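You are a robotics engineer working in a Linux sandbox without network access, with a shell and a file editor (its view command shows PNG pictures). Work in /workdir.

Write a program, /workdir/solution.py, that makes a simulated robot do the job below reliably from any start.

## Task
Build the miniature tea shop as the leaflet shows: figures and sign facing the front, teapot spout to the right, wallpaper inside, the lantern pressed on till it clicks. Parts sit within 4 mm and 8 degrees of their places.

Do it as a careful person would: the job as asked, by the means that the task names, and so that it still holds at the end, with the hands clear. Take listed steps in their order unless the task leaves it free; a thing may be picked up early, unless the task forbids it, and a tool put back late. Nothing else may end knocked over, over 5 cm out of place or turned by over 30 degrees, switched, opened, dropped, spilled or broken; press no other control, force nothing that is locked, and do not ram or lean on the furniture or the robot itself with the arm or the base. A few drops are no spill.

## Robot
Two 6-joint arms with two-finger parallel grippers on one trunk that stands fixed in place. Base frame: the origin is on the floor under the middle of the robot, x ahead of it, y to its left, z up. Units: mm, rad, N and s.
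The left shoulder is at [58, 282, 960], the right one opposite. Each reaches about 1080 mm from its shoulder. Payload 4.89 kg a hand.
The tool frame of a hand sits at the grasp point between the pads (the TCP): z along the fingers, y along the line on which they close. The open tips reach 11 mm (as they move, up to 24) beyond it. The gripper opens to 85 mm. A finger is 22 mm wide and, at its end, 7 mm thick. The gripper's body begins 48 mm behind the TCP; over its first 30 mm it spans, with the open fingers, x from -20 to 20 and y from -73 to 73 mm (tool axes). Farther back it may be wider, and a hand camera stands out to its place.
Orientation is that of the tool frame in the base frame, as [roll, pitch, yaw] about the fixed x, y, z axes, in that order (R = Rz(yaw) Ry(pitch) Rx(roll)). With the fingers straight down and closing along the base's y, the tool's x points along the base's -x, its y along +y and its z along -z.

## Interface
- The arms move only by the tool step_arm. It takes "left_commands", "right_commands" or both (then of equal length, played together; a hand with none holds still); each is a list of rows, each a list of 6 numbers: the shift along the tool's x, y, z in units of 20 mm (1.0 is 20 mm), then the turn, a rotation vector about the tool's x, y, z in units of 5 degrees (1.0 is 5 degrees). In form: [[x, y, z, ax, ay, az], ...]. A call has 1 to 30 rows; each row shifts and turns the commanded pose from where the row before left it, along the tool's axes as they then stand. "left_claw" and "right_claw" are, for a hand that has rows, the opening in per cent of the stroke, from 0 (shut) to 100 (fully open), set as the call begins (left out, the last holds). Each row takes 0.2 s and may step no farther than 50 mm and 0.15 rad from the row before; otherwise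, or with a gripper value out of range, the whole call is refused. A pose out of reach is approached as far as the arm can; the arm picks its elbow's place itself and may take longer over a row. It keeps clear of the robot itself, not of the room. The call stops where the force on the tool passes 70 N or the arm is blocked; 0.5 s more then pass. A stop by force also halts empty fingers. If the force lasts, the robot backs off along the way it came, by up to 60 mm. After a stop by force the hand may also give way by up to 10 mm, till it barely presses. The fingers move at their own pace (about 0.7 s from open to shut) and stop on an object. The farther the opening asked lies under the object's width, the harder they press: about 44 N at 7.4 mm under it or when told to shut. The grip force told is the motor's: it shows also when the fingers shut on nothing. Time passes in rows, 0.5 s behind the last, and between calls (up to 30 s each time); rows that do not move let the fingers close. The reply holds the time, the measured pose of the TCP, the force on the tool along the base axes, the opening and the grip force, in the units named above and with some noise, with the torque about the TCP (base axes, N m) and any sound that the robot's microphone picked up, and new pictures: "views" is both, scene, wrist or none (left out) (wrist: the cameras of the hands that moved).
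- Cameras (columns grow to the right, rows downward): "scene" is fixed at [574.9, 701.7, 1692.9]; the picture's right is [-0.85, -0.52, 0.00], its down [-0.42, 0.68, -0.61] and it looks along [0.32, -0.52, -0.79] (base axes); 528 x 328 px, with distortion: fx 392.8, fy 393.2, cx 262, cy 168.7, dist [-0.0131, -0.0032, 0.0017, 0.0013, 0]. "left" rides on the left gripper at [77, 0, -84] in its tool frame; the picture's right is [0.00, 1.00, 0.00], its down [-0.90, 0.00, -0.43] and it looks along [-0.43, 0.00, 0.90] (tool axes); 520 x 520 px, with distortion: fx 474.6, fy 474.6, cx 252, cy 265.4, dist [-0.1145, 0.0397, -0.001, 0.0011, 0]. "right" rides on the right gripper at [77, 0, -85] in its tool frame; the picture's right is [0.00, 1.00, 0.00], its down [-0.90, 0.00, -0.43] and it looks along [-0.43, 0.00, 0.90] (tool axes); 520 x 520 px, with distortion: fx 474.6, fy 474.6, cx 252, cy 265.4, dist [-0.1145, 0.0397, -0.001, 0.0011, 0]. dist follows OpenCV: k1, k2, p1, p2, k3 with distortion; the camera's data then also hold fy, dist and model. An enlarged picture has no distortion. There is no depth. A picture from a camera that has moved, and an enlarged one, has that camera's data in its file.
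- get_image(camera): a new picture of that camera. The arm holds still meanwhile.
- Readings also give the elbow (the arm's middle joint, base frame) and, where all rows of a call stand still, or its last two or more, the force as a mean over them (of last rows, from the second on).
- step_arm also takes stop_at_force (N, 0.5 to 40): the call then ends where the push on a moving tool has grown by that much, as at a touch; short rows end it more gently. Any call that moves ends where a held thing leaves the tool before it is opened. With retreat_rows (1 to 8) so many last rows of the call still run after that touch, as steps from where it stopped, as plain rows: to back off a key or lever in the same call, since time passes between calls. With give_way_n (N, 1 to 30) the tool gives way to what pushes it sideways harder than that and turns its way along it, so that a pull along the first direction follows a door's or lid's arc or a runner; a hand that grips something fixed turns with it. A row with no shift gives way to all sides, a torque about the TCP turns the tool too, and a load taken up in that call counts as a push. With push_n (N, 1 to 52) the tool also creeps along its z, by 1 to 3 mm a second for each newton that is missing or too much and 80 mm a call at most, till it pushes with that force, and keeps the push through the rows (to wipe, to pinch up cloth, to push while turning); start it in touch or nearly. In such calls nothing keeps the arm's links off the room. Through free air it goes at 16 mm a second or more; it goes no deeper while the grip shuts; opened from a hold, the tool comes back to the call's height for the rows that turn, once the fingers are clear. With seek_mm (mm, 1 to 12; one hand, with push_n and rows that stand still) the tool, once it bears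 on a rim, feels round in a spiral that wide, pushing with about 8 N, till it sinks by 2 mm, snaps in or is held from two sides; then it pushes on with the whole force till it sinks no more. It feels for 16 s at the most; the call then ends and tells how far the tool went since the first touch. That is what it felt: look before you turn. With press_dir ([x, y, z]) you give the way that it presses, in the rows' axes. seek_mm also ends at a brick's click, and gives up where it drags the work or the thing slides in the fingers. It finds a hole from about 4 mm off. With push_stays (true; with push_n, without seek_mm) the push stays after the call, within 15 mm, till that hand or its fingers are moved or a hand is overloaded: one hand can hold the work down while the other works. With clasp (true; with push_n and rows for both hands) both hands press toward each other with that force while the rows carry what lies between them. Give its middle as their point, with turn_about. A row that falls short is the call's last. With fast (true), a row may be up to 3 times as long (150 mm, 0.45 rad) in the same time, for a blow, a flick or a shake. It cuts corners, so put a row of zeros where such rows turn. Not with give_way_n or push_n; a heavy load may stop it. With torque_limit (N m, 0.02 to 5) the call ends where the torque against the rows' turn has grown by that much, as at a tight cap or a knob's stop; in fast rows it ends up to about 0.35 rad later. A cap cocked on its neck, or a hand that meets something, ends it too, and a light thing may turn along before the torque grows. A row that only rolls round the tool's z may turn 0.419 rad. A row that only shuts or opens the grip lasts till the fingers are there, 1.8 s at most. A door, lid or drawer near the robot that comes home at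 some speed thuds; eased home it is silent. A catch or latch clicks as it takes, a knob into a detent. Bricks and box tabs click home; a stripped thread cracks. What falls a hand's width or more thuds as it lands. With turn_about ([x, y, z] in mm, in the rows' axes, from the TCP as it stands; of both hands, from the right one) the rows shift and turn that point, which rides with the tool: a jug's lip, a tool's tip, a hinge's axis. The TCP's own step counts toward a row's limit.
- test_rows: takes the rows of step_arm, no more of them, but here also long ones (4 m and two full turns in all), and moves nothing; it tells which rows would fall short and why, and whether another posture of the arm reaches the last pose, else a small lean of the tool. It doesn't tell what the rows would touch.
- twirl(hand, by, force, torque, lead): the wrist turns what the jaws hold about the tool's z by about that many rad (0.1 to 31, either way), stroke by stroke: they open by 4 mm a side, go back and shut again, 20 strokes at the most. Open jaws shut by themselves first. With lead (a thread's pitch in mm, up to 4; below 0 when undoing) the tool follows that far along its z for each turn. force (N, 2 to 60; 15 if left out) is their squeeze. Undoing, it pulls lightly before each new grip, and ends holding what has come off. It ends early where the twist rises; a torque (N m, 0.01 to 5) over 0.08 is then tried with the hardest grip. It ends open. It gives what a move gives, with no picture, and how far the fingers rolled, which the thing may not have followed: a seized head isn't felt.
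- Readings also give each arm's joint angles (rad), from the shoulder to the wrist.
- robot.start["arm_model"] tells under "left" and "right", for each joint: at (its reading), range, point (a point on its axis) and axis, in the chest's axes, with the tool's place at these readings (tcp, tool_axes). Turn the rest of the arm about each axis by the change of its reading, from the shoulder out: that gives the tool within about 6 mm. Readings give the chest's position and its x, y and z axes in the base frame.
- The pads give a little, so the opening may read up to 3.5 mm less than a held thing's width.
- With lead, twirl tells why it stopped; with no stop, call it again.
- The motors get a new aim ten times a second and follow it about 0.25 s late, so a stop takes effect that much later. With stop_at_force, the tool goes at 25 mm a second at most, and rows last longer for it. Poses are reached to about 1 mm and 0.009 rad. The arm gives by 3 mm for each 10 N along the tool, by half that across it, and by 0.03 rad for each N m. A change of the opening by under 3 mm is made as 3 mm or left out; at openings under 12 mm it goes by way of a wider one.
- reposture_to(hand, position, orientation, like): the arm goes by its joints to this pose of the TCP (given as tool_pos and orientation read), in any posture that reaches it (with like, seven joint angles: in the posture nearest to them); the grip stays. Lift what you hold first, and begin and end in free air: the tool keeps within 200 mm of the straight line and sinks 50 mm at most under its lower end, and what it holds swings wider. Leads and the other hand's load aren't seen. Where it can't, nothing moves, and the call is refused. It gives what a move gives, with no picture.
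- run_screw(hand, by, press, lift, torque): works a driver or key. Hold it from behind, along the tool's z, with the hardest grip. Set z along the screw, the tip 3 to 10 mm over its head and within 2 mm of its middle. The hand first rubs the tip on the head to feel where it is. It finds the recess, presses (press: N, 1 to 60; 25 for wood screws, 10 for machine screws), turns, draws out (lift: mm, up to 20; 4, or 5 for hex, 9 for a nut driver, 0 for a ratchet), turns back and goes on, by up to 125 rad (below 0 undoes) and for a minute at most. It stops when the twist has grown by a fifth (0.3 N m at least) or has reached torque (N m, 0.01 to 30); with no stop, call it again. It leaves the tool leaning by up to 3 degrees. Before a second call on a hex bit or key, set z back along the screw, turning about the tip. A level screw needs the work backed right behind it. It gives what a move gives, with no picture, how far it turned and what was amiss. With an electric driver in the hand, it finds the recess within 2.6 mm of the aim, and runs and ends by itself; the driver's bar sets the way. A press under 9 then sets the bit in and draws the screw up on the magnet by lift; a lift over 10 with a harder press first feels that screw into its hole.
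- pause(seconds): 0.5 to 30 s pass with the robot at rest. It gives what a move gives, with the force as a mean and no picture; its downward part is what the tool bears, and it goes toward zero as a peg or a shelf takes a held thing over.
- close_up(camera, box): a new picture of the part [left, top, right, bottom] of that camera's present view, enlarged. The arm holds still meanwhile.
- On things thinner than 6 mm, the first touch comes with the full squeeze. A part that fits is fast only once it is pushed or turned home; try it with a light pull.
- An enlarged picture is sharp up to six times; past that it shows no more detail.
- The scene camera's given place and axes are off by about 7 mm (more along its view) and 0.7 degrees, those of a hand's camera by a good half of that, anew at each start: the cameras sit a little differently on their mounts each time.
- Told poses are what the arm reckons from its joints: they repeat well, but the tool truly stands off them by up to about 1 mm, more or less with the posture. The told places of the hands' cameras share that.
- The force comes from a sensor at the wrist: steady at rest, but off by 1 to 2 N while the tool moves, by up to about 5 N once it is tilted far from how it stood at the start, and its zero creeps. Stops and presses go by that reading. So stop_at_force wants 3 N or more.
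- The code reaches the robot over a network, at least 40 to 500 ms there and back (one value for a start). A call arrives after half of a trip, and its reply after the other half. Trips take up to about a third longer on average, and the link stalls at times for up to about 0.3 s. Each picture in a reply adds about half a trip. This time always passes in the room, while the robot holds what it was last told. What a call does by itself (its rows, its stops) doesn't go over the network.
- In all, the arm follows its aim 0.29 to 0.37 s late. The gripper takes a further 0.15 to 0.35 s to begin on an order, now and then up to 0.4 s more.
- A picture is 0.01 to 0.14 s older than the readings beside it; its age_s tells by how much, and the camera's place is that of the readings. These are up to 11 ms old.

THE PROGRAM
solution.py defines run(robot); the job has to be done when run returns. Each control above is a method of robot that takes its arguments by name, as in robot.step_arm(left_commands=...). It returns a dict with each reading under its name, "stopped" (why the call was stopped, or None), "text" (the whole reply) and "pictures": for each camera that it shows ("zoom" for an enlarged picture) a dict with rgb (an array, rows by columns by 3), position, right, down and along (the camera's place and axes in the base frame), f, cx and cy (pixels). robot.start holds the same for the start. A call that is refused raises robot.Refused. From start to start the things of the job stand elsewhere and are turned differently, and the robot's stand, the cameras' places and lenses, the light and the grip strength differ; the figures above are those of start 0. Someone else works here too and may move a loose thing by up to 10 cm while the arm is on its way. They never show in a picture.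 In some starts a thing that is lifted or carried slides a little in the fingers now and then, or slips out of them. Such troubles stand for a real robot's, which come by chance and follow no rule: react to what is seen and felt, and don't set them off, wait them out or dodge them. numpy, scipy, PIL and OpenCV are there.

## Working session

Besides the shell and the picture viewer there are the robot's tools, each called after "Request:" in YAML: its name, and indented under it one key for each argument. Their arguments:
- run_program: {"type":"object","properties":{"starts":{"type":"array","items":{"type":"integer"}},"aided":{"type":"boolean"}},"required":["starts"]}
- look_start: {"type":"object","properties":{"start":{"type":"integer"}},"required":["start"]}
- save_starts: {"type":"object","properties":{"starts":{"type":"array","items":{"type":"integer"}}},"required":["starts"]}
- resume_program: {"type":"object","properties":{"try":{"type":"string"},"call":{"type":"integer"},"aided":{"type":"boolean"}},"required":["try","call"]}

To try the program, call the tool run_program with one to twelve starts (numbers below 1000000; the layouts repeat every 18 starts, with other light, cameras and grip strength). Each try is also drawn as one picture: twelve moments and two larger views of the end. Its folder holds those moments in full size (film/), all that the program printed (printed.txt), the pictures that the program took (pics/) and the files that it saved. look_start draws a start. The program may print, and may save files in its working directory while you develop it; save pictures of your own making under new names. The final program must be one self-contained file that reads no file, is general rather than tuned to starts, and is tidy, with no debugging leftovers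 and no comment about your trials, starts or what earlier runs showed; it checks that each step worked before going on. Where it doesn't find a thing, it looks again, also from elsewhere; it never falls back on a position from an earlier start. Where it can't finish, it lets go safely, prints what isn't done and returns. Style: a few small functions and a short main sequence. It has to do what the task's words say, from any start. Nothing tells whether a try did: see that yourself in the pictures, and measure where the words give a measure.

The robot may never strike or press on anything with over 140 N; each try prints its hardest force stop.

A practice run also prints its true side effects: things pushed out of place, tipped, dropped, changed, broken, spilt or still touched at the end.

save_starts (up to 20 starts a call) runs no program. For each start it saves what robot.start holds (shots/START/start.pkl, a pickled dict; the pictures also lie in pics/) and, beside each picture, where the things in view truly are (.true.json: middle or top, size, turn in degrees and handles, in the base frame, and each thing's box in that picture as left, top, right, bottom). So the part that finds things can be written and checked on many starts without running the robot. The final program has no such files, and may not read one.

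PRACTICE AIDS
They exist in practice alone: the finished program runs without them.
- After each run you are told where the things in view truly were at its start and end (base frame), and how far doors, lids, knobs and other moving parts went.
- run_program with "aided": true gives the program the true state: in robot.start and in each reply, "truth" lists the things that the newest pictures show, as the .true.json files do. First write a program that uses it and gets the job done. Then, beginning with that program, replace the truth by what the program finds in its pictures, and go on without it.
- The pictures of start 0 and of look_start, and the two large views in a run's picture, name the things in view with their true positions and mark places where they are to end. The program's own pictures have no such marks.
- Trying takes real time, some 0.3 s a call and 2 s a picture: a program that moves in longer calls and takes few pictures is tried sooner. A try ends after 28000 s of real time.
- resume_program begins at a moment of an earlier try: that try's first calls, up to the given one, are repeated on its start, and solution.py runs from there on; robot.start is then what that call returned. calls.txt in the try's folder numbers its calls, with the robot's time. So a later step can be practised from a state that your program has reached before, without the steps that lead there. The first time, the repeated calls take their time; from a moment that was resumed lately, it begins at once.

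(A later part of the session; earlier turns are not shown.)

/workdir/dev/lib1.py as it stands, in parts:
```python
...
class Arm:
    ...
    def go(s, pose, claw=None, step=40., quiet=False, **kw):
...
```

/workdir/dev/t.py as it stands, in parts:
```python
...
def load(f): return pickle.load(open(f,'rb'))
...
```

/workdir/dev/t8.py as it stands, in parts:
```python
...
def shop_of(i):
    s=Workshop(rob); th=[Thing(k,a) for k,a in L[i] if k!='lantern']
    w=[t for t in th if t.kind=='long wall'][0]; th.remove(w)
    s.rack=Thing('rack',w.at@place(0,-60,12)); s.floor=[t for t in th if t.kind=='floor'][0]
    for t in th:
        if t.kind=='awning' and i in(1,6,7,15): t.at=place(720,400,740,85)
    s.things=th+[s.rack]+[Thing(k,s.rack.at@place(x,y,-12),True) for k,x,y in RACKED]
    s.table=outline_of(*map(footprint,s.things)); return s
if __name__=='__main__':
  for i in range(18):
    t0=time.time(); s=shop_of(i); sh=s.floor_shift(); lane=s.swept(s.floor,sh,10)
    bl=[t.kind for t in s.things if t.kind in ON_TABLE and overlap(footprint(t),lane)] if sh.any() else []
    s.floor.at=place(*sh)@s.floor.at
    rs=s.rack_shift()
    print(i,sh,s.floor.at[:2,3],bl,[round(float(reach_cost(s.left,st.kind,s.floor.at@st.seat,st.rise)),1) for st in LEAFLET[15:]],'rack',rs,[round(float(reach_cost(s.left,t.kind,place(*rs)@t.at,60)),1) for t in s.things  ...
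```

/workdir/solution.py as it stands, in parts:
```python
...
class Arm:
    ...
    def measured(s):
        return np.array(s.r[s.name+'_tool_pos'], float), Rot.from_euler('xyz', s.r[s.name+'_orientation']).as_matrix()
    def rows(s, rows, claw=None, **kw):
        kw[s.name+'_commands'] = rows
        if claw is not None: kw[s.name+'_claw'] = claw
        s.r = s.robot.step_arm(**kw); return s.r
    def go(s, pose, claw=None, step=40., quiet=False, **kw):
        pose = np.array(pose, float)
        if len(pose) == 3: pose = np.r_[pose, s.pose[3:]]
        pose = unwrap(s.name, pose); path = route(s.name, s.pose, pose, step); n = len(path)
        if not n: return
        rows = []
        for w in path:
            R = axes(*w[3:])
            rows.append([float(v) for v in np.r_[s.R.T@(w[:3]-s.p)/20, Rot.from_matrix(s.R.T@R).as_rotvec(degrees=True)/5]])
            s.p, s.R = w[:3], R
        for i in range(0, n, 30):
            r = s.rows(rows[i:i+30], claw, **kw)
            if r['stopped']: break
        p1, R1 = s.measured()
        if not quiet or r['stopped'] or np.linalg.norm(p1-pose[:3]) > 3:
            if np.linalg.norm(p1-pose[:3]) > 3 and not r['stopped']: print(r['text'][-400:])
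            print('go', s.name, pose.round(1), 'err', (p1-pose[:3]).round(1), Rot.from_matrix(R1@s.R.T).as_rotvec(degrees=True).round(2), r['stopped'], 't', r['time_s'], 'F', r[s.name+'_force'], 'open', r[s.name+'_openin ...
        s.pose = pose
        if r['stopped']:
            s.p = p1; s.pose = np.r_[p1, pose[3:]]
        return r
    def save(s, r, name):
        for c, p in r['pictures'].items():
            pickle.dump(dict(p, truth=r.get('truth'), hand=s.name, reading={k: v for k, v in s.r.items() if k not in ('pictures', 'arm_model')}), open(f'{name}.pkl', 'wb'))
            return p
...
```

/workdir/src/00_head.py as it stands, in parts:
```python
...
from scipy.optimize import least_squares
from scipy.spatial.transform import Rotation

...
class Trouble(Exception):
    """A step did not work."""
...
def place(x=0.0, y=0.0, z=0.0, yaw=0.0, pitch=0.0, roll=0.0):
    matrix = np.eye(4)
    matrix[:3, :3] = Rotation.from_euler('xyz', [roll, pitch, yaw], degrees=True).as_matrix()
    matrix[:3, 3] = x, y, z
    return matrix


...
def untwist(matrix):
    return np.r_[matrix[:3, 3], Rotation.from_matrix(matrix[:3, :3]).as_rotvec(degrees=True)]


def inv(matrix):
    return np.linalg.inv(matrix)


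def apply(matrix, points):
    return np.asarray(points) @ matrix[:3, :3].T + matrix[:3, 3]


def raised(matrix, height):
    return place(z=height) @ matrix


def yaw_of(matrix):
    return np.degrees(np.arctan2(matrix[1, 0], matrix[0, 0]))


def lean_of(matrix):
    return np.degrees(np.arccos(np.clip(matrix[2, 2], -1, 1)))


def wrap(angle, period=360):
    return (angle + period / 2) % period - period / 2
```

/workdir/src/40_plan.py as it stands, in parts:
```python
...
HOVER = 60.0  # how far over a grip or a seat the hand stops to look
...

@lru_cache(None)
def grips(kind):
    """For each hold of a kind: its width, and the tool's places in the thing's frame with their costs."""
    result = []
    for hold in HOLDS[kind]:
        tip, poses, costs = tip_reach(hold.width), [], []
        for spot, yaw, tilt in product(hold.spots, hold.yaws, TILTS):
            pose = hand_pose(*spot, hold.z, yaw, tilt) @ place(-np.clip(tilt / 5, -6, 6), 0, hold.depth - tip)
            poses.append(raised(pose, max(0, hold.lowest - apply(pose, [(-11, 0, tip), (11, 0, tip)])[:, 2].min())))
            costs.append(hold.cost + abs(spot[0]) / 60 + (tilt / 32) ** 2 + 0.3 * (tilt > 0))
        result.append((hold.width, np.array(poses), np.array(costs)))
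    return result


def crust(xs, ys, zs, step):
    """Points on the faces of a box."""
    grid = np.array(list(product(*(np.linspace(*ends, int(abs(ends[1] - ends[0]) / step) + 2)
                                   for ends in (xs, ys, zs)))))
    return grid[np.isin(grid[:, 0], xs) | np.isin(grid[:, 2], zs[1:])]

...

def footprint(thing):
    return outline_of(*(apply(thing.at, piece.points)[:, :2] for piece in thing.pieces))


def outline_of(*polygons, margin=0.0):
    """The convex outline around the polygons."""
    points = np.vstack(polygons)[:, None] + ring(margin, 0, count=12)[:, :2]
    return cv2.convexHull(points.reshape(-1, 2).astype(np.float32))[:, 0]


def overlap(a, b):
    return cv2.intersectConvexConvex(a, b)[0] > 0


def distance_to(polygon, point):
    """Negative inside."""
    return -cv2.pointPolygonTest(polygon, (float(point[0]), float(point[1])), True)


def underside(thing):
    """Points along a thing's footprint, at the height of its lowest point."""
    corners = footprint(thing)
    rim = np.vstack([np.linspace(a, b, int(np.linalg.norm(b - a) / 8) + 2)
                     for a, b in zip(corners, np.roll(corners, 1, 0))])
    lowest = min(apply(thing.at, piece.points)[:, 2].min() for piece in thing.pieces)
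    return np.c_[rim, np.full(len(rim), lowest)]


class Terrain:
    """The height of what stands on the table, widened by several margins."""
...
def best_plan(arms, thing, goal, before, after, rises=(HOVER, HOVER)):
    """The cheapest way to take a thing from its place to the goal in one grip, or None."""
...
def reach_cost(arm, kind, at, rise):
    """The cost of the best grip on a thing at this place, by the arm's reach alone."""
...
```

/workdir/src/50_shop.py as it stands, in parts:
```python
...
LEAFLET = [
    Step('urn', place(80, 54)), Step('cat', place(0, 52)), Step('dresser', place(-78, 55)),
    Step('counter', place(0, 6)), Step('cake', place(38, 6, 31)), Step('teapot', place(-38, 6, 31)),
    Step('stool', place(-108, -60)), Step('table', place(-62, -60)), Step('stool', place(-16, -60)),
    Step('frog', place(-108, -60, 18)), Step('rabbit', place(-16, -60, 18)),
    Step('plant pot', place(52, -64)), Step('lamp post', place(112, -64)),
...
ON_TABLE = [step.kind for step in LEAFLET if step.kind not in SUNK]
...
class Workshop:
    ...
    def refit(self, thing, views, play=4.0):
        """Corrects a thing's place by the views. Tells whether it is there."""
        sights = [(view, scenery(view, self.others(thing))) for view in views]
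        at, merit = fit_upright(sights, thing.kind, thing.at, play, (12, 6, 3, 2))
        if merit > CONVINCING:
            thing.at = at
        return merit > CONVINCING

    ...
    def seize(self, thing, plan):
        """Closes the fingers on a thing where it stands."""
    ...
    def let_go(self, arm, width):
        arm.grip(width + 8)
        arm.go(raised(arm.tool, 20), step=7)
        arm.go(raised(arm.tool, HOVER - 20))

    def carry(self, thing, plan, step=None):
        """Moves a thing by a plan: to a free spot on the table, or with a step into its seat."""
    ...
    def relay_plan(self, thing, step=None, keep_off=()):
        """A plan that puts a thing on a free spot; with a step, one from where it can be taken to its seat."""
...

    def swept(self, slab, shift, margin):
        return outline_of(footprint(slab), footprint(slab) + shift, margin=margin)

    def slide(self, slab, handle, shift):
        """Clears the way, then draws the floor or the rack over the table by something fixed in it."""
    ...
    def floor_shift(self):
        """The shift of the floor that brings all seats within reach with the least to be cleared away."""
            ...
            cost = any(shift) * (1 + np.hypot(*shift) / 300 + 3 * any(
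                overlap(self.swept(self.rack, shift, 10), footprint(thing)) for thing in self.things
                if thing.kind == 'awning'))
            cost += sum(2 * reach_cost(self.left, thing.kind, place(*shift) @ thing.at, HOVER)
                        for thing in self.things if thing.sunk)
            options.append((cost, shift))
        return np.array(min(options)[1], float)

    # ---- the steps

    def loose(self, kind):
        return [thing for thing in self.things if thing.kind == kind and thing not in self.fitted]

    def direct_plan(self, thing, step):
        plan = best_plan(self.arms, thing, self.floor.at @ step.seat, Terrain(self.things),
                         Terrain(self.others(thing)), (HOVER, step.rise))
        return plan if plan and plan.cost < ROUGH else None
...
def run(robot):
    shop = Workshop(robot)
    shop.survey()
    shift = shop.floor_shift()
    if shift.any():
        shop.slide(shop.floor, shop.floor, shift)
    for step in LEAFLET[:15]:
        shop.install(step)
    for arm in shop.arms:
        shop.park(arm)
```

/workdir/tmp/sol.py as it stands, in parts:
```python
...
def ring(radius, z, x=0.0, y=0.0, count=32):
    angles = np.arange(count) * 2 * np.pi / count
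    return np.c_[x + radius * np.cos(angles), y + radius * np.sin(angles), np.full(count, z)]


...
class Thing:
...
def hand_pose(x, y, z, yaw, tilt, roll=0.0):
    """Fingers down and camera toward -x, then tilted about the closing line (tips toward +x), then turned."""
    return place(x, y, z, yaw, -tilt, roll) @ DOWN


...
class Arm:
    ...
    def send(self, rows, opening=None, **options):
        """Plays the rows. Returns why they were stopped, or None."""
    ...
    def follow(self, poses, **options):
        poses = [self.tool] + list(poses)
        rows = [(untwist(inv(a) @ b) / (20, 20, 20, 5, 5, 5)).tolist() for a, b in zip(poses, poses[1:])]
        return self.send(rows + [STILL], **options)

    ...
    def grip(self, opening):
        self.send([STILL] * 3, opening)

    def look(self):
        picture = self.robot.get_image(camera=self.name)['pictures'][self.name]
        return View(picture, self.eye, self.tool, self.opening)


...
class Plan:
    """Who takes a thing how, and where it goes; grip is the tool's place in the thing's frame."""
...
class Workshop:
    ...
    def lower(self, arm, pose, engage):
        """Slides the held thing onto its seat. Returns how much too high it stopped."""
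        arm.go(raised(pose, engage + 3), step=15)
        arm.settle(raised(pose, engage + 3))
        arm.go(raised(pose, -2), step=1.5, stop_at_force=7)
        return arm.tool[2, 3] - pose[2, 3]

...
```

```bash
cd /workdir; python - <<'E'
s=open('src/50_shop.py').read()
a=s.index("    def swept("); b=s.index("    # ---- the steps")
s=s[:a]+'''    def slide(self, slab, handle, goal):
        """Clears the way, then draws the floor or the rack over the table by something fixed in it."""
        lane = swept(slab, goal, 10)
        for thing in self.things:
            if thing.kind in ON_TABLE and thing not in self.fitted and overlap(footprint(thing), lane):
                self.carry(thing, self.relay_plan(thing, keep_off=[lane]))
        plan = best_plan(self.arms, handle, goal @ inv(slab.at) @ handle.at, Terrain(self.things), Terrain([]))
        if not plan:
            raise Trouble(f'no grip to draw the {slab.kind} by')
        self.seize(handle, plan)
        arm, start = plan.arm, plan.arm.tool
        arm.follow([at @ inv(slab.at) @ start for at in stages(slab.at, goal, 30)[1:]], stop_at_force=25)
        arm.send([STILL] * 2)
        moved = arm.tool @ inv(start)
        for thing in self.things:
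            if thing is slab or slab is self.rack and thing.sunk and thing not in self.fitted:
                thing.at = upright(moved @ thing.at, thing.at[2, 3])
        self.let_go(arm, plan.width)
        self.refit(slab, [arm.look()])

    def floor_goal(self):
        """The place for the floor that has all seats within reach, with the least to be cleared away."""
        loose = [(footprint(thing), 3 if thing.kind == 'awning' else 1) for thing in self.things
                 if thing.kind in ON_TABLE]
        rack, rack_lane = footprint(self.rack), swept(self.rack, place(-110) @ self.rack.at, 5)
        gap = min(6, min(distance_to(a, corner) for a, b in permutations([rack, footprint(self.floor)])
                         for corner in b) - 1)
        best = (np.inf, self.floor.at)
        for x, y, turn in product(range(0, -221, -10), range(-120, 121, 15), (0, -14, 14, -28, 28)):
            moved, stays = Thing('floor', place(x, y) @ self.floor.at @ place(yaw=turn)), x == y == turn == 0
            shape, lane = footprint(moved), swept(self.floor, moved.at, 10)
            if not stays and (overlap(swept(self.floor, moved.at, gap), rack)
                              or lane[:, 0].min() < self.table[:, 0].min() - 10):
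                continue
            cost = 3 * overlap(shape, rack_lane) + (not stays) * (
                1 + np.hypot(x, y) / 300 + abs(turn) / 30 + sum(n for other, n in loose if overlap(other, lane)))
            for step in LEAFLET:
                seat = moved.at @ step.seat
                if step.kind not in SUNK and step.kind != 'awning':
                    cost += min(1.5, (max(np.linalg.norm(self.right.base - seat[:2, 3]) - 890, 0) / 130) ** 2)
                elif cost < best[0]:
                    cost += 2 * reach_cost(self.left, step.kind, seat, step.rise)
            if cost < best[0]:
                best = (cost, moved.at)
        return best[1]

    def rack_goal(self):
        """The place for the rack that has the walls within reach."""
        best = (np.inf, self.rack.at)
        for x, y in product(range(0, -171, -10), range(-30, 91, 15)):
            goal, stays = place(x, y) @ self.rack.at, x == y == 0
            if not stays and overlap(swept(self.rack, goal, 5), footprint(self.floor)):
                continue
            blocked = any(overlap(swept(self.rack, goal, 10), footprint(thing)) for thing in self.loose('awning'))
            cost = (not stays) * (1 + np.hypot(x, y) / 300 + 3 * blocked)
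            cost += sum(2 * reach_cost(self.left, thing.kind, place(x, y) @ thing.at, HOVER)
                        for thing in self.things if thing.sunk and thing not in self.fitted)
            if cost < best[0]:
                best = (cost, goal)
        return best[1]

'''+s[b:]
s=s.replace('''    shift = shop.floor_shift()
    if shift.any():
        shop.slide(shop.floor, shop.floor, shift)''','''    goal = shop.floor_goal()
    if not np.allclose(goal, shop.floor.at):
        shop.slide(shop.floor, shop.floor, goal)''')
open('src/50_shop.py','w').write(s)
s=open('src/40_plan.py').read()
s=s.replace('''def footprint(thing):
    return outline_of(*(apply(thing.at, piece.points)[:, :2] for piece in thing.pieces))
''','''@lru_cache(None)
def corners_of(kind):
    points = np.vstack([piece.points for piece in MODELS[kind]])
    return points[ConvexHull(points).vertices]


def footprint(thing):
    return outline_of(apply(thing.at, corners_of(thing.kind))[:, :2])


def stages(start, goal, count):
    """Level places from start to goal."""
    turn = wrap(yaw_of(goal) - yaw_of(start))
    return [place(*part * (goal - start)[:2, 3]) @ start @ place(yaw=part * turn) for part in np.linspace(0, 1, count)]


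def swept(slab, goal, margin):
    return outline_of(*(footprint(Thing(slab.kind, at)) for at in stages(slab.at, goal, 4)), margin=margin)
''')
s=s.replace("lowest = min(apply(thing.at, piece.points)[:, 2].min() for piece in thing.pieces)","lowest = apply(thing.at, corners_of(thing.kind))[:, 2].min()")
s=s.replace("    points = np.vstack(polygons)[:, None] + ring(margin, 0, count=12)[:, :2]","    points = np.vstack(polygons)[:, None] + ring(margin, 0, count=12 if margin else 1)[:, :2]")
open('src/40_plan.py','w').write(s)
s=open('src/00_head.py').read()
s=s.replace("from scipy.spatial.transform","from scipy.spatial import ConvexHull\nfrom scipy.spatial.transform")
s=s.replace("def lean_of","def upright(matrix, z):\n    return place(*matrix[:2, 3], z, yaw_of(matrix))\n\n\ndef lean_of")
s=s.replace('''    matrix = np.eye(4)
    matrix[:3, :3] = Rotation.from_euler('xyz', [roll, pitch, yaw], degrees=True).as_matrix()
    matrix[:3, 3] = x, y, z
    return matrix
''','''    (ca, cb, cc), (sa, sb, sc) = (f(np.radians([yaw, pitch, roll])) for f in (np.cos, np.sin))
    return np.array([[ca * cb, ca * sb * sc - sa * cc, ca * sb * cc + sa * sc, x],
                     [sa * cb, sa * sb * sc + ca * cc, sa * sb * cc - ca * sc, y],
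                     [-sb, cb * sc, cb * cc, z], [0, 0, 0, 1]])
''')
open('src/00_head.py','w').write(s)
s=open('dev/t8.py').read()
s=s[:s.index("if __name__")]+'''if __name__=='__main__':
  for i in range(18):
    t0=time.time(); s=shop_of(i); g=s.floor_goal(); lane=swept(s.floor,g,10); sh=(g-s.floor.at)[:2,3]; tu=round(wrap(yaw_of(g)-yaw_of(s.floor.at)))
    bl=[t.kind for t in s.things if t.kind in ON_TABLE and overlap(footprint(t),lane)] if sh.any() or tu else []
    s.floor.at=g
    rg=s.rack_goal(); rs=(rg-s.rack.at)[:2,3]
    print(i,sh,tu,s.floor.at[:2,3],bl,[round(float(reach_cost(s.left,st.kind,s.floor.at@st.seat,st.rise)),1) for st in LEAFLET[15:]],'rack',rs,[round(float(reach_cost(s.left,t.kind,place(*rs)@t.at,60)),1) for t in s.things if t.sunk],round(time.time()-t0,1))
'''
open('dev/t8.py','w').write(s)
E
cd dev; python t8.py | tail -18
```

```text
0 [-150.   45.] 0 [758. 149.] ['stool', 'cat', 'awning'] [0.0, 0.0, 0.0, 0.0, 0.0] rack [-70.   0.] [0.0, 0.0, 0.0, 0.0] 1.3
1 [-110.    0.] 0 [754. -40.] ['urn', 'bush'] [0.1, 0.0, 0.8, 0.0, 0.0] rack [-100.    0.] [0.0, 0.0, 0.0, 0.0] 1.2
2 [-20.  30.] -28 [800.  77.] [] [0.0, 0.0, 1.2, 0.0, 0.0] rack [-50.   0.] [0.0, 0.0, 0.0, 0.0] 1.1
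3 [-60. -15.] 0 [837. 134.] ['stool'] [0.8, 0.0, 0.1, 0.0, 0.0] rack [-50.   0.] [0.0, 0.0, 0.0, 0.0] 1.2
4 [-130.   45.] 0 [760. 105.] ['urn', 'table'] [0.0, 0.0, 0.0, 0.0, 0.0] rack [-40.   0.] [0.0, 0.0, 0.0, 0.0] 1.3
5 [-190.   15.] 0 [729.  46.] ['counter', 'cake', 'table'] [0.0, 0.0, 0.0, 0.0, 0.0] rack [-30.   0.] [0.0, 0.0, 0.0, 0.0] 1.4
6 [-50.   0.] 0 [806.  49.] [] [0.1, 0.8, 0.0, 0.0, 0.0] rack [-110.   90.] [0.0, 0.0, 0.0, 0.0] 1.2
7 [-160.    0.] 0 [747.  91.] ['urn', 'plant pot', 'bush'] [0.0, 0.0, 0.0, 0.0, 0.0] rack [0. 0.] [0.0, 0.0, 0.0, 0.0] 1.2
8 [-140.   30.] 0 [743.  77.] ['lamp post'] [0.0, 0.0, 0.0, 0.0, 0.0] rack [-60.   0.] [0.0, 0.0, 0.0, 0.0] 1.3
9 [-100.   15.] 14 [789.   9.] ['table'] [0.1, 0.0, 0.8, 0.0, 0.0] rack [-70.   0.] [0.0, 0.0, 0.0, 0.0] 1.2
10 [0. 0.] 0 [794.  64.] [] [0.0, 1.7, 0.0, 0.0, 0.0] rack [-90.   0.] [0.0, 0.0, 0.0, 0.0] 1.0
11 [-120.  -30.] 0 [795.  96.] ['stool'] [0.1, 0.0, 0.1, 0.0, 0.0] rack [0. 0.] [0.0, 0.0, 0.0, 0.0] 1.4
12 [-120.  -15.] 0 [783.  40.] ['urn', 'stool'] [0.0, 1.2, 0.0, 0.0, 0.0] rack [0. 0.] [0.1, 0.0, 0.0, 0.0] 1.4
13 [-70. -15.] 0 [787.  96.] [] [0.0, 0.0, 0.1, 0.0, 0.0] rack [0. 0.] [0.0, 0.0, 0.0, 0.0] 1.1
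14 [-40. -30.] 0 [778.  64.] [] [0.0, 0.0, 0.0, 0.0, 0.0] rack [-50. -15.] [0.1, 0.0, 0.0, 0.0] 1.0
15 [-70. -75.] 0 [806.  80.] ['plant pot', 'cat'] [0.4, 0.0, 0.1, 0.0, 0.0] rack [0. 0.] [0.0, 0.0, 0.0, 0.0] 1.2
16 [-90.  30.] 28 [768.  85.] [] [0.0, 0.0, 0.1, 0.0, 0.0] rack [-20.   0.] [0.0, 0.0, 0.0, 0.0] 1.3
17 [-70.  45.] 14 [757.  66.] ['bush'] [0.0, 0.0, 0.1, 0.0, 0.0] rack [-40.   0.] [0.0, 0.0, 0.0, 0.0] 1.1
```

```bash
cd /workdir; df -h . | tail -1; ls runs/011_start22/pics | head -8; head -5 runs/011_start22/calls.txt; cat > dev/debug.py <<'E'


# ======== dev harness ========
import pickle, sys, time, traceback, copy, os
np.set_printoptions(suppress=True, precision=1, linewidth=220)
_log = open('log.txt', 'w')
_S = dict(calls=0, pics=[], shop=None, depth=0, truth=None, t=0)
def LOG(*a):
    print(f"[{_S['calls']}|{_S['t']:.0f}]" + ' ' * _S['depth'], *a, file=_log, flush=True)
def _fmt(v):
    if isinstance(v, Thing): return f'{v.kind}{_fmt(v.at)}'
    if isinstance(v, Arm): return v.name
    if isinstance(v, Step): return v.kind
    if isinstance(v, Plan):
        g = Rotation.from_matrix((v.grip @ DOWN)[:3, :3]).as_euler('xyz', degrees=True)
        return f'Plan({v.cost:.1f} {v.arm.name} w{v.width} yaw{g[2]:.0f} tilt{-g[1]:.0f} x{v.grip[0,3]:.0f} ->{_fmt(v.goal)})'
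    if isinstance(v, np.ndarray) and v.shape == (4, 4): return f'({v[0,3]:.1f},{v[1,3]:.1f},{v[2,3]:.1f},{yaw_of(v):.1f})'
    if isinstance(v, (list, tuple)): return '[' + ','.join(_fmt(x) for x in v[:22]) + ']'
    if isinstance(v, (float, np.floating)): return f'{v:.2f}'
    if isinstance(v, (View, Terrain, Eye, Workshop)): return type(v).__name__[0]
    if isinstance(v, np.ndarray) and v.size > 6: return 'arr'
    return str(v)
class _Robot:
    def __init__(s, r): s.r, s.start, s.Refused = r, r.start, r.Refused
    def __getattr__(s, n):
        f = getattr(s.r, n)
        def g(**k):
            r = f(**k); _S['calls'] += 1; _S['t'] = r.get('time_s', _S['t'])
            if r.get('pictures'): _S['truth'] = r.get('truth'); _S['pic'] = list(r['pictures'].values())[0]
            h = 'left' if 'left_commands' in k else 'right'
            extra = {a: b for a, b in k.items() if 'commands' not in a}
            if n == 'step_arm' and (r['stopped'] or 'sound' in r['text'].lower() or set(extra) - {h + '_claw'} or extra.get(h + '_claw') == 0):
                tail = [l for l in r['text'].split('\n') if l and not l.startswith(('left_', 'right_', 'time', 'chest'))]
                LOG('  ~', h, extra, 'pos', r[h + '_tool_pos'], 'F', r[h + '_force'], 'T', r[h + '_wrist_torque'], 'open', r[h + '_opening'], ' | '.join(tail)[:260])
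            return r
        return g
def _trace(owner, name, result=True):
    f = getattr(owner, name) if owner else globals()[name]
    def g(*a, **k):
        args = [x for x in a if not isinstance(x, Workshop)]
        if result != 'only': LOG(name, *map(_fmt, args), *[f'{x}={_fmt(y)}' for x, y in k.items()])
        _S['depth'] += 1
        try: r = f(*a, **k)
        except Trouble as e:
            if not getattr(e, 'seen', 0): LOG('!! TROUBLE', e); e.seen = 1
            raise
        finally: _S['depth'] -= 1
        if result == 'only': LOG(name, *map(_fmt, args), '=', _fmt(r))
        elif result and r is not None: LOG(' =', _fmt(r))
        return r
    if owner: setattr(owner, name, g)
    else: globals()[name] = g
for _n in TRACE.split():
    if hasattr(Workshop, _n.rstrip('=')): _trace(Workshop, _n.rstrip('='), 'only' if _n.endswith('=') else True)
    elif _n.rstrip('=') in globals(): _trace(None, _n.rstrip('='), 'only' if _n.endswith('=') else True)
_look = Arm.look
def _look2(arm):
    v = _look(arm); shop = _S['shop']; fr = sys._getframe(1); names = []
    while fr and len(names) < 8: names.append(fr.f_code.co_name); fr = fr.f_back
    names = [n for n in names if n not in ('g', '<listcomp>')]
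    pic = dict(_S['pic']); pic['rgb'] = cv2.imencode('.png', pic['rgb'])[1]
    pickle.dump(dict(pic=pic, hand=arm.name, tool=arm.tool, opening=arm.opening, mount=arm.eye.mount, cast=arm.eye.cast, by=names, truth=_S['truth'], calls=_S['calls'],
                     things=[(t.kind, t.at, t.sunk) for t in shop.things]), open(f'v{len(_S["pics"]):03d}.pkl', 'wb'))
    LOG(f'  pic v{len(_S["pics"]):03d}', arm.name, names[0]); _S['pics'].append(1)
    return v
Arm.look = _look2
_init = Workshop.__init__
def _init2(shop, robot):
    _init(shop, robot); _S['shop'] = shop
Workshop.__init__ = _init2
def _checkpoint(shop, name):
    ix = lambda t: shop.things.index(t) if t in shop.things else None
    pickle.dump(dict(things=[(t.kind, t.at, t.sunk) for t in shop.things], fitted=[ix(t) for t in shop.fitted], floor=ix(shop.floor), rack=ix(shop.rack), table=shop.table,
                     eyes=[(a.eye.mount, a.eye.cast) for a in shop.arms], calls=_S['calls']), open(f'ck_{name}.pkl', 'wb'))
    LOG('checkpoint', name)
def _restore(robot, f):
    shop, c = Workshop(robot), pickle.load(open(f, 'rb'))
    shop.things = [Thing(*t) for t in c['things']]; shop.fitted = [shop.things[i] for i in c['fitted']]
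    shop.floor, shop.rack, shop.table = shop.things[c['floor']], shop.things[c['rack']], c['table']
    for a, e in zip(shop.arms, c['eyes']): a.eye.mount, a.eye.cast = e
    _S['calls'] = c['calls']
    return shop
_install = Workshop.install
def _install2(shop, step):
    _checkpoint(shop, len(shop.fitted)); return _install(shop, step)
Workshop.install = _install2
_survey = Workshop.survey
def _survey2(shop):
    _survey(shop); _checkpoint(shop, 's'); LOG('mounts', *[untwist(a.eye.mount).round(2).tolist() for a in shop.arms]); LOG(_fmt(shop.things))
Workshop.survey = _survey2
_run = run
def run(robot):
    t0 = time.time()
    try: (globals().get('experiment') or _run)(_Robot(robot))
    except Exception:
        LOG(traceback.format_exc()); print(traceback.format_exc()[-500:])
    LOG('end; real', round(time.time() - t0))
E
cat > dev/build.sh <<'E'
#!/bin/bash
# build.sh            -> final file;  build.sh dev [experiment.py] -> with the logging harness
cd /workdir; cat src/*.py > solution.py
if [ "$1" = dev ]; then cat dev/trace.py dev/debug.py $2 >> solution.py; fi
python -m py_compile solution.py
E
cat > dev/trace.py <<'E'

TRACE = 'install slide carry study seize take inspect= lower= refit= relay_plan= direct_plan= floor_goal= rack_goal= detect= learn_mount='
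E
bash dev/build.sh dev
```

```text
/dev/vda        252G  1.8G   80G   3% /
000_left.json
000_left.png
000_right.json
000_right.png
000_scene.json
000_scene.png
005_right.json
005_right.png
1 2.4 s step_arm
2 4.5 s step_arm
3 9.7 s step_arm
4 9.8 s get_image
5 12.0 s step_arm
```

Request:
run_program:
  starts: [31]
  aided: true

```text
start 31: the program ran to its end; ended at 345 s after 152 calls; force stops 0; side effects: none; picture: runs/012_start31/film.png
truly, at the start (base frame, mm): miniature shop floor middle [857.0, 111.0, 755.0], turned -85.0 degrees; miniature dresser middle [980.0, -302.0, 776.0], turned 123.0 degrees; miniature counter middle [937.0, -82.0, 760.0], turned -176.0 degrees; miniature tea urn middle [805.0, -209.0, 767.0], turned -108.0 degrees; miniature teapot middle [864.0, -141.0, 753.0], turned -94.0 degrees; miniature cake middle [842.0, -433.0, 749.0], turned 69.0 degrees; miniature table middle [1005.0, -162.0, 758.0], turned -85.0 degrees; miniature stool middle [670.0, 49.0, 753.0], turned 25.0 degrees; miniature stool middle [870.0, -350.0, 753.0], turned 172.0 degrees; miniature plant pot middle [730.0, -103.0, 760.0], turned -115.0 degrees; miniature bush middle [715.0, -327.0, 762.0], turned -65.0 degrees; miniature lamp post middle [933.0, -219.0, 777.0], turned 1.0 degrees; small cat figure middle [720.0, -172.0, 769.0], turned -73.0 degrees; small frog figure middle [670.0, -113.0, 768.0], turned -171.0 degrees; small rabbit figure middle [685.0, -254.0, 775.0], turned -170.0 degrees; long miniature wall middle [909.0, 456.0, 813.0], turned -74.0 degrees
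truly, at the end (base frame, mm): miniature shop floor middle [789.0, 97.0, 755.0], turned -85.0 degrees; miniature dresser middle [836.0, 180.0, 798.0], turned -85.0 degrees; miniature counter middle [937.0, -82.0, 760.0], turned -176.0 degrees; miniature tea urn middle [850.0, 23.0, 789.0], turned 38.0 degrees; miniature teapot middle [864.0, -141.0, 753.0], turned -94.0 degrees; miniature cake middle [842.0, -433.0, 749.0], turned 69.0 degrees; miniature table middle [1005.0, -162.0, 758.0], turned -85.0 degrees; miniature stool middle [670.0, 49.0, 753.0], turned 25.0 degrees; miniature stool middle [870.0, -350.0, 753.0], turned 172.0 degrees; miniature plant pot middle [730.0, -103.0, 760.0], turned -115.0 degrees; miniature bush middle [715.0, -327.0, 762.0], turned -65.0 degrees; miniature lamp post middle [933.0, -219.0, 777.0], turned 1.0 degrees; small cat figure middle [840.0, 101.0, 791.0], turned -85.0 degrees; small frog figure middle [670.0, -113.0, 768.0], turned -171.0 degrees; small rabbit figure middle [685.0, -254.0, 775.0], turned -170.0 degrees; long miniature wall middle [909.0, 456.0, 813.0], turned -74.0 degrees
            ~~~~~~~~^^^^^^^^^^^^
  File "solution.py", line 1234, in g
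    try: r = f(*a, **k)
             ~^^^^^^^^^
  File "solution.py", line 1174, in install
    self.carry(thing, self.relay_plan(thing, step))
                      ~~~~~~~~~~~~~~~^^^^^^^^^^^^^
  File "solution.py", line 1234, in g
    try: r = f(*a, **k)
             ~^^^^^^^^^
  File "solution.py", line 1095, in relay_plan
    raise Trouble(f'no way to move the {thing.kind}')
<run_path>.Trouble: no way to move the counter
```

```bash
cd /workdir; cut -c1-230 runs/012_start31/log.txt | grep -v '^  \|^    '
```

```text
[4|12]   pic v000 right overview
[6|15]   pic v001 right overview
[9|23]   pic v002 right overview
[12|34]   pic v003 left overview
[14|38]   pic v004 left overview
[17|46]   pic v005 left overview
[17|46] detect [V,V,V,V,V,V] [floor] [] = [floor(856.9,111.8,762.0,-84.3)]
[20|56]   pic v006 left views_of
[22|60]   pic v007 left views_of
[24|63]   pic v008 left views_of
[26|67]   pic v009 left views_of
[28|71]   pic v010 left views_of
[28|71] learn_mount E [V,V,V,V,V] (856.9,111.8,762.0,-84.3) = (857.0,111.9,762.0,-84.9)
[31|85]   pic v011 right views_of
[33|90]   pic v012 right views_of
[35|93]   pic v013 right views_of
[37|97]   pic v014 right views_of
[39|102]   pic v015 right views_of
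[39|102] learn_mount E [V,V,V,V,V] (857.0,111.9,762.0,-84.9) = (857.3,112.3,762.0,-85.2)
[39|102] detect [V,V,V,V,V,V,V,V,V,V,V,V,V,V,V,V] [urn,cat,dresser,counter,cake,teapot,stool,table,stool,frog,rabbit,plant pot,lamp post,bush,lantern,awning,full rack] [floor(857.3,112.3,762.0,-85.2)] = [dresser(981.0,-300.4,740.0
[39|102] checkpoint s
[39|102] mounts [0.23, -0.36, -0.03, -0.18, 0.2, -0.61] [-4.01, -1.65, -3.77, 0.06, 0.3, -0.88]
[39|102] [floor(857.3,112.3,762.0,-85.2),dresser(981.0,-300.4,740.0,123.4),lamp post(933.8,-217.4,740.0,0.0),bush(716.1,-326.4,740.0,0.0),table(1005.8,-160.6,740.0,0.0),stool(871.2,-349.7,740.0,0.0),cake(843.6,-431.8,740.0,0.0),ra
[39|102] floor_goal = (787.3,97.3,762.0,-85.2)
[39|102] slide floor(857.3,112.3,762.0,-85.2) floor(857.3,112.3,762.0,-85.2) (787.3,97.3,762.0,-85.2)
[39|102]  seize floor(857.3,112.3,762.0,-85.2) Plan(0.0 left w8 yaw0 tilt0 x-0 ->(787.3,97.3,762.0,-85.2))
[43|140]     pic v016 left seize
[43|140]   refit floor(856.5,111.5,762.0,-84.9) [V] = True
[48|146]     ~ left {'stop_at_force': 6} pos [863.0, 112.6, 788.4] F [0.2, -0.7, 0.0] T [0.1, 0.02, 0.01] open 20.2 left joints allow a turn about the tool's z of: [1.745, -4.189]
[52|151]     ~ left {'left_claw': 0.0} pos [862.4, 111.9, 789.4] F [2.4, -0.5, 0.3] T [0.07, 0.03, -0.11] open 7.9 left joints allow a turn about the tool's z of: [1.745, -4.189]
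[53|158]    ~ left {'stop_at_force': 25} pos [795.1, 97.6, 789.2] F [3.1, 1.3, 0.0] T [0.09, -0.11, -0.02] open 7.9 left joints allow a turn about the tool's z of: [1.745, -4.189]
[58|163]    pic v017 left slide
[58|163]  refit floor(788.2,97.7,762.0,-84.6) [V] = True
[58|163] checkpoint 0
[58|163] install urn
[58|163]  direct_plan urn(805.5,-208.4,740.0,0.0) urn = Plan(0.1 right w30 yaw0 tilt-12 x0 ->(849.5,23.1,762.0,145.4))
[58|163]  carry urn(805.5,-208.4,740.0,0.0) Plan(0.1 right w30 yaw0 tilt-12 x0 ->(849.5,23.1,762.0,145.4)) urn
[58|163]   take urn(805.5,-208.4,740.0,0.0) Plan(0.1 right w30 yaw0 tilt-12 x0 ->(849.5,23.1,762.0,145.4))
[58|163]    seize urn(805.5,-208.4,740.0,0.0) Plan(0.1 right w30 yaw0 tilt-12 x0 ->(849.5,23.1,762.0,145.4))
[61|176]       pic v018 right seize
[61|176]     refit urn(805.2,-208.3,740.0,0.0) [V] = True
[66|183]       ~ right {'stop_at_force': 6} pos [805.4, -207.8, 782.3] F [0.4, 0.9, 0.6] T [-0.08, 0.05, 0.03] open 42.5 right joints allow a turn about the tool's z of: [2.967, -3.142]
[70|190]       ~ right {'right_claw': 0.0} pos [805.0, -208.6, 781.5] F [0.0, 0.3, 0.7] T [-0.02, 0.02, 0.05] open 29.2 right joints allow a turn about the tool's z of: [2.967, -3.142]
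[71|190]      pic v019 right take
[73|193]    = (-8.5,0.3,40.6,179.8)
[75|199]      pic v020 right inspect
[75|199]   inspect right urn(849.3,23.0,821.8,145.5) (-8.5,0.3,40.6,179.8) = [(788.6,97.9,761.8,-84.9),(-8.5,0.3,40.6,179.8)]
[80|206]      ~ right {'stop_at_force': 7} pos [850.0, 23.3, 803.6] F [-0.7, -0.7, 4.0] T [0.0, -0.06, -0.02] open 29.2 right joints allow a turn about the tool's z of: [5.061, -0.873]
[80|206]   lower right (849.6,23.4,803.4,-35.0) 9.00 = 0.23
[84|211]     pic v021 right carry
[84|211]   refit urn(850.4,22.6,762.0,145.4) [V] = True
[84|211] checkpoint 1
[84|211] install cat
[84|211]  study right cat(720.9,-171.2,740.0,-71.9)
[87|222]     pic v022 right views_of
[89|228]     pic v023 right views_of
[91|233]     pic v024 right views_of
[91|233]  direct_plan cat(720.5,-171.3,740.0,-72.3) cat = Plan(0.0 left w36 yaw70 tilt0 x-0 ->(839.9,102.6,762.0,-84.6))
[91|233]  carry cat(720.5,-171.3,740.0,-72.3) Plan(0.0 left w36 yaw70 tilt0 x-0 ->(839.9,102.6,762.0,-84.6)) cat
[91|233]   take cat(720.5,-171.3,740.0,-72.3) Plan(0.0 left w36 yaw70 tilt0 x-0 ->(839.9,102.6,762.0,-84.6))
[91|233]    seize cat(720.5,-171.3,740.0,-72.3) Plan(0.0 left w36 yaw70 tilt0 x-0 ->(839.9,102.6,762.0,-84.6))
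[95|248]       pic v025 left seize
[95|248]     refit cat(720.9,-172.1,740.0,-71.6) [V] = True
[100|255]       ~ left {'stop_at_force': 6} pos [720.9, -172.3, 792.9] F [0.1, -0.8, -0.4] T [0.1, 0.02, 0.01] open 47.5 left joints allow a turn about the tool's z of: [3.491, -2.443]
[104|260]       ~ left {'left_claw': 0.0} pos [720.8, -172.3, 792.8] F [-0.1, -0.4, 0.0] T [0.05, -0.01, 0.0] open 35.3 left joints allow a turn about the tool's z of: [3.491, -2.443]
[105|260]      pic v026 left take
[107|263]    = (0.7,-0.2,52.8,-109.1)
[109|267]      pic v027 left inspect
[109|267]   inspect left cat(839.5,102.9,821.8,-84.1) (0.7,-0.2,52.8,-109.1) = [(788.6,96.8,762.2,-84.6),(0.7,-0.2,52.8,-109.1)]
[114|274]      ~ left {'stop_at_force': 7} pos [841.0, 101.2, 814.9] F [-0.8, -0.6, 3.4] T [0.17, 0.06, 0.02] open 35.3 left joints allow a turn about the tool's z of: [2.967, -2.967]
[114|274]   lower left (841.1,101.7,815.0,166.3) 9.00 = -0.11
[118|279]     pic v028 left carry
[118|279]   refit cat(840.5,101.2,762.0,-84.6) [V] = True
[118|279] checkpoint 2
[118|279] install dresser
[118|279]  study right dresser(981.0,-300.4,740.0,123.4)
[122|294]     pic v029 right views_of
[124|299]     pic v030 right views_of
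[126|306]     pic v031 right views_of
[126|306]  direct_plan dresser(980.4,-301.2,740.0,123.5) dresser = Plan(2.1 right w24 yaw0 tilt-42 x2 ->(835.5,180.5,762.0,-84.6))
[126|306]  carry dresser(980.4,-301.2,740.0,123.5) Plan(2.1 right w24 yaw0 tilt-42 x2 ->(835.5,180.5,762.0,-84.6)) dresser
[126|306]   take dresser(980.4,-301.2,740.0,123.5) Plan(2.1 right w24 yaw0 tilt-42 x2 ->(835.5,180.5,762.0,-84.6))
[126|306]    seize dresser(980.4,-301.2,740.0,123.5) Plan(2.1 right w24 yaw0 tilt-42 x2 ->(835.5,180.5,762.0,-84.6))
[128|310]       pic v032 right seize
[128|310]     refit dresser(980.4,-301.6,740.0,123.4) [V] = True
[133|316]       ~ right {'stop_at_force': 6} pos [979.0, -299.8, 809.5] F [-0.6, 0.5, 1.3] T [0.05, 0.03, -0.03] open 36.4 right joints allow a turn about the tool's z of: [5.061, -0.873]
[137|321]       ~ right {'right_claw': 0.0} pos [978.9, -299.6, 809.4] F [-0.8, -0.2, 1.2] T [0.07, 0.04, -0.02] open 23.8 right joints allow a turn about the tool's z of: [5.061, -0.873]
[138|321]      pic v033 right take
[140|324]    = (-44.9,-0.5,53.0,179.4)
[143|333]      pic v034 right inspect
[143|333]   inspect right dresser(837.0,180.9,823.2,-84.6) (-44.9,-0.5,53.0,179.4) = [(789.0,98.4,762.0,-84.9),(-44.9,-0.5,53.0,179.4)]
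[148|341]      ~ right {'stop_at_force': 7} pos [837.2, 178.7, 831.6] F [2.3, 0.3, 2.9] T [0.04, -0.12, 0.01] open 23.8 right joints allow a turn about the tool's z of: [1.047, -4.887]
[148|341]   lower right (837.3,178.8,831.4,94.9) 9.00 = 0.19
[152|345]     pic v035 right carry
[152|345]   refit dresser(836.5,181.1,762.0,-84.9) [V] = True
[152|345] checkpoint 3
[152|345] install counter
[152|345]  direct_plan counter(938.9,-80.6,740.0,4.7) counter = None
[152|345]   !! TROUBLE no way to move the counter
[152|345] Traceback (most recent call last):
<run_path>.Trouble: no way to move the counter

[152|345] end; real 236
```

```bash
cd /workdir; cat > tmp/x.py <<'E'
def experiment(robot):
    shop = _restore(robot, '/workdir/runs/012_start31/ck_3.pkl')
    a = shop.right
    def err(g):
        return (a.tool - g)[:3, 3].round(2).tolist(), Rotation.from_matrix((a.tool @ inv(g))[:3, :3]).as_rotvec(degrees=True).round(2).tolist()
    for g in (hand_pose(800, -100, 950, 0, 0), hand_pose(900, -50, 900, 180, -25), hand_pose(700, 0, 920, 60, 0)):
        a.go(g); LOG('go', *err(g))
        for i in range(3): a.send([STILL]); LOG('  still', *err(g))
        for i in range(3):
            a.go(g); LOG(' nudge', *err(g)); a.send([STILL] * 3); LOG('  still', *err(g))
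        g = raised(g, -25); a.go(g, step=5); LOG('down', *err(g)); a.send([STILL] * 3); LOG('  still', *err(g))
        g = raised(g, -12); a.go(g, step=1.5, stop_at_force=7); LOG('slow', *err(g)); a.send([STILL] * 3); LOG('  still', *err(g))
E
bash dev/build.sh dev tmp/x.py
```

```text
(no output)
```

Request:
resume_program:
  try: "012_start31"
  call: 152

```text
start 31: the program ran to its end; ended at 410 s after 42 calls; force stops 0; side effects: none; picture: runs/013_start31/film.png
truly, at the start (base frame, mm): miniature shop floor middle [857.0, 111.0, 755.0], turned -85.0 degrees; miniature dresser middle [980.0, -302.0, 776.0], turned 123.0 degrees; miniature counter middle [937.0, -82.0, 760.0], turned -176.0 degrees; miniature tea urn middle [805.0, -209.0, 767.0], turned -108.0 degrees; miniature teapot middle [864.0, -141.0, 753.0], turned -94.0 degrees; miniature cake middle [842.0, -433.0, 749.0], turned 69.0 degrees; miniature table middle [1005.0, -162.0, 758.0], turned -85.0 degrees; miniature stool middle [670.0, 49.0, 753.0], turned 25.0 degrees; miniature stool middle [870.0, -350.0, 753.0], turned 172.0 degrees; miniature plant pot middle [730.0, -103.0, 760.0], turned -115.0 degrees; miniature bush middle [715.0, -327.0, 762.0], turned -65.0 degrees; miniature lamp post middle [933.0, -219.0, 777.0], turned 1.0 degrees; small cat figure middle [720.0, -172.0, 769.0], turned -73.0 degrees; small frog figure middle [670.0, -113.0, 768.0], turned -171.0 degrees; small rabbit figure middle [685.0, -254.0, 775.0], turned -170.0 degrees; long miniature wall middle [909.0, 456.0, 813.0], turned -74.0 degrees
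truly, at the end (base frame, mm): miniature shop floor middle [789.0, 97.0, 755.0], turned -85.0 degrees; miniature dresser middle [836.0, 180.0, 798.0], turned -85.0 degrees; miniature counter middle [937.0, -82.0, 760.0], turned -176.0 degrees; miniature tea urn middle [850.0, 23.0, 789.0], turned 38.0 degrees; miniature teapot middle [864.0, -141.0, 753.0], turned -94.0 degrees; miniature cake middle [842.0, -433.0, 749.0], turned 69.0 degrees; miniature table middle [1005.0, -162.0, 758.0], turned -85.0 degrees; miniature stool middle [670.0, 49.0, 753.0], turned 25.0 degrees; miniature stool middle [870.0, -350.0, 753.0], turned 172.0 degrees; miniature plant pot middle [730.0, -103.0, 760.0], turned -115.0 degrees; miniature bush middle [715.0, -327.0, 762.0], turned -65.0 degrees; miniature lamp post middle [933.0, -219.0, 777.0], turned 1.0 degrees; small cat figure middle [840.0, 101.0, 791.0], turned -85.0 degrees; small frog figure middle [670.0, -113.0, 768.0], turned -171.0 degrees; small rabbit figure middle [685.0, -254.0, 775.0], turned -170.0 degrees; long miniature wall middle [909.0, 456.0, 813.0], turned -74.0 degrees
```

```bash
cd /workdir; grep -v '~' runs/013_start31/log.txt | cut -d']' -f2- 
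```

```text
 go [-0.1, 0.1, 1.4] [-0.09, -0.0, 0.09]
   still [-0.1, 0.3, 1.3] [-0.09, -0.0, 0.09]
   still [-0.1, 0.3, 1.3] [-0.09, -0.0, 0.09]
   still [-0.1, 0.3, 1.3] [-0.09, -0.0, 0.09]
  nudge [-0.2, 0.4, 0.1] [-0.09, -0.0, 0.09]
   still [-0.2, 0.4, 0.2] [-0.09, -0.0, 0.09]
  nudge [0.7, 0.0, -0.7] [-0.09, -0.0, 0.09]
   still [0.6, 0.0, -0.7] [-0.09, -0.0, 0.09]
  nudge [-0.1, 0.4, 0.5] [-0.09, -0.0, 0.09]
   still [-0.1, 0.3, 0.4] [-0.09, -0.0, 0.09]
 down [-0.4, 0.1, -0.1] [0.38, -0.12, -0.38]
   still [-0.4, 0.1, 0.0] [0.38, -0.12, -0.38]
 slow [0.2, 0.1, 0.2] [-0.09, -0.0, 0.09]
   still [0.1, 0.1, 0.3] [-0.09, -0.0, 0.09]
 go [0.0, -0.3, 0.3] [0.08, -0.32, -0.25]
   still [-0.1, -0.3, 0.3] [0.19, -0.33, -0.31]
   still [-0.1, -0.3, 0.3] [0.19, -0.33, -0.31]
   still [-0.1, -0.3, 0.3] [0.19, -0.33, -0.31]
  nudge [0.0, -0.3, -0.8] [-0.29, 0.36, 0.38]
   still [0.1, -0.3, -0.5] [-0.29, 0.36, 0.38]
  nudge [0.4, 0.9, 0.8] [0.02, -0.32, -0.22]
   still [0.3, 0.9, 0.7] [-0.02, -0.15, -0.18]
  nudge [0.1, -0.1, -0.6] [-0.02, -0.15, -0.18]
   still [0.1, -0.1, -0.6] [-0.02, -0.15, -0.18]
 down [-0.2, -0.2, 0.7] [0.19, 0.19, 0.32]
   still [-0.2, -0.2, 0.7] [0.19, 0.19, 0.32]
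 slow [-0.4, -0.2, -0.2] [0.03, -0.21, -0.21]
   still [-0.4, -0.1, -0.1] [0.03, -0.21, -0.21]
 go [0.1, -0.8, 0.2] [0.0, 0.24, 0.19]
   still [0.1, -0.8, 0.2] [0.0, 0.24, 0.31]
   still [0.1, -0.8, 0.2] [0.0, 0.24, 0.31]
   still [0.1, -0.8, 0.2] [0.0, 0.24, 0.31]
  nudge [0.1, -0.8, 0.2] [0.0, 0.24, -0.21]
   still [0.1, -0.8, 0.2] [0.0, 0.24, -0.21]
  nudge [-0.5, 0.4, -0.2] [-0.26, -0.22, 0.25]
   still [-0.4, 0.3, -0.2] [-0.26, -0.22, 0.25]
  nudge [0.6, -0.0, -0.2] [0.51, 0.08, -0.21]
   still [0.5, -0.0, -0.2] [0.51, 0.08, -0.21]
 down [-0.6, -0.2, 0.0] [-0.21, -0.25, 0.31]
   still [-0.7, -0.2, 0.1] [-0.21, -0.25, 0.31]
 slow [-0.1, 0.1, 0.0] [-0.1, 0.29, -0.21]
   still [-0.1, 0.1, 0.1] [-0.1, 0.29, -0.21]
 end; real 35
```

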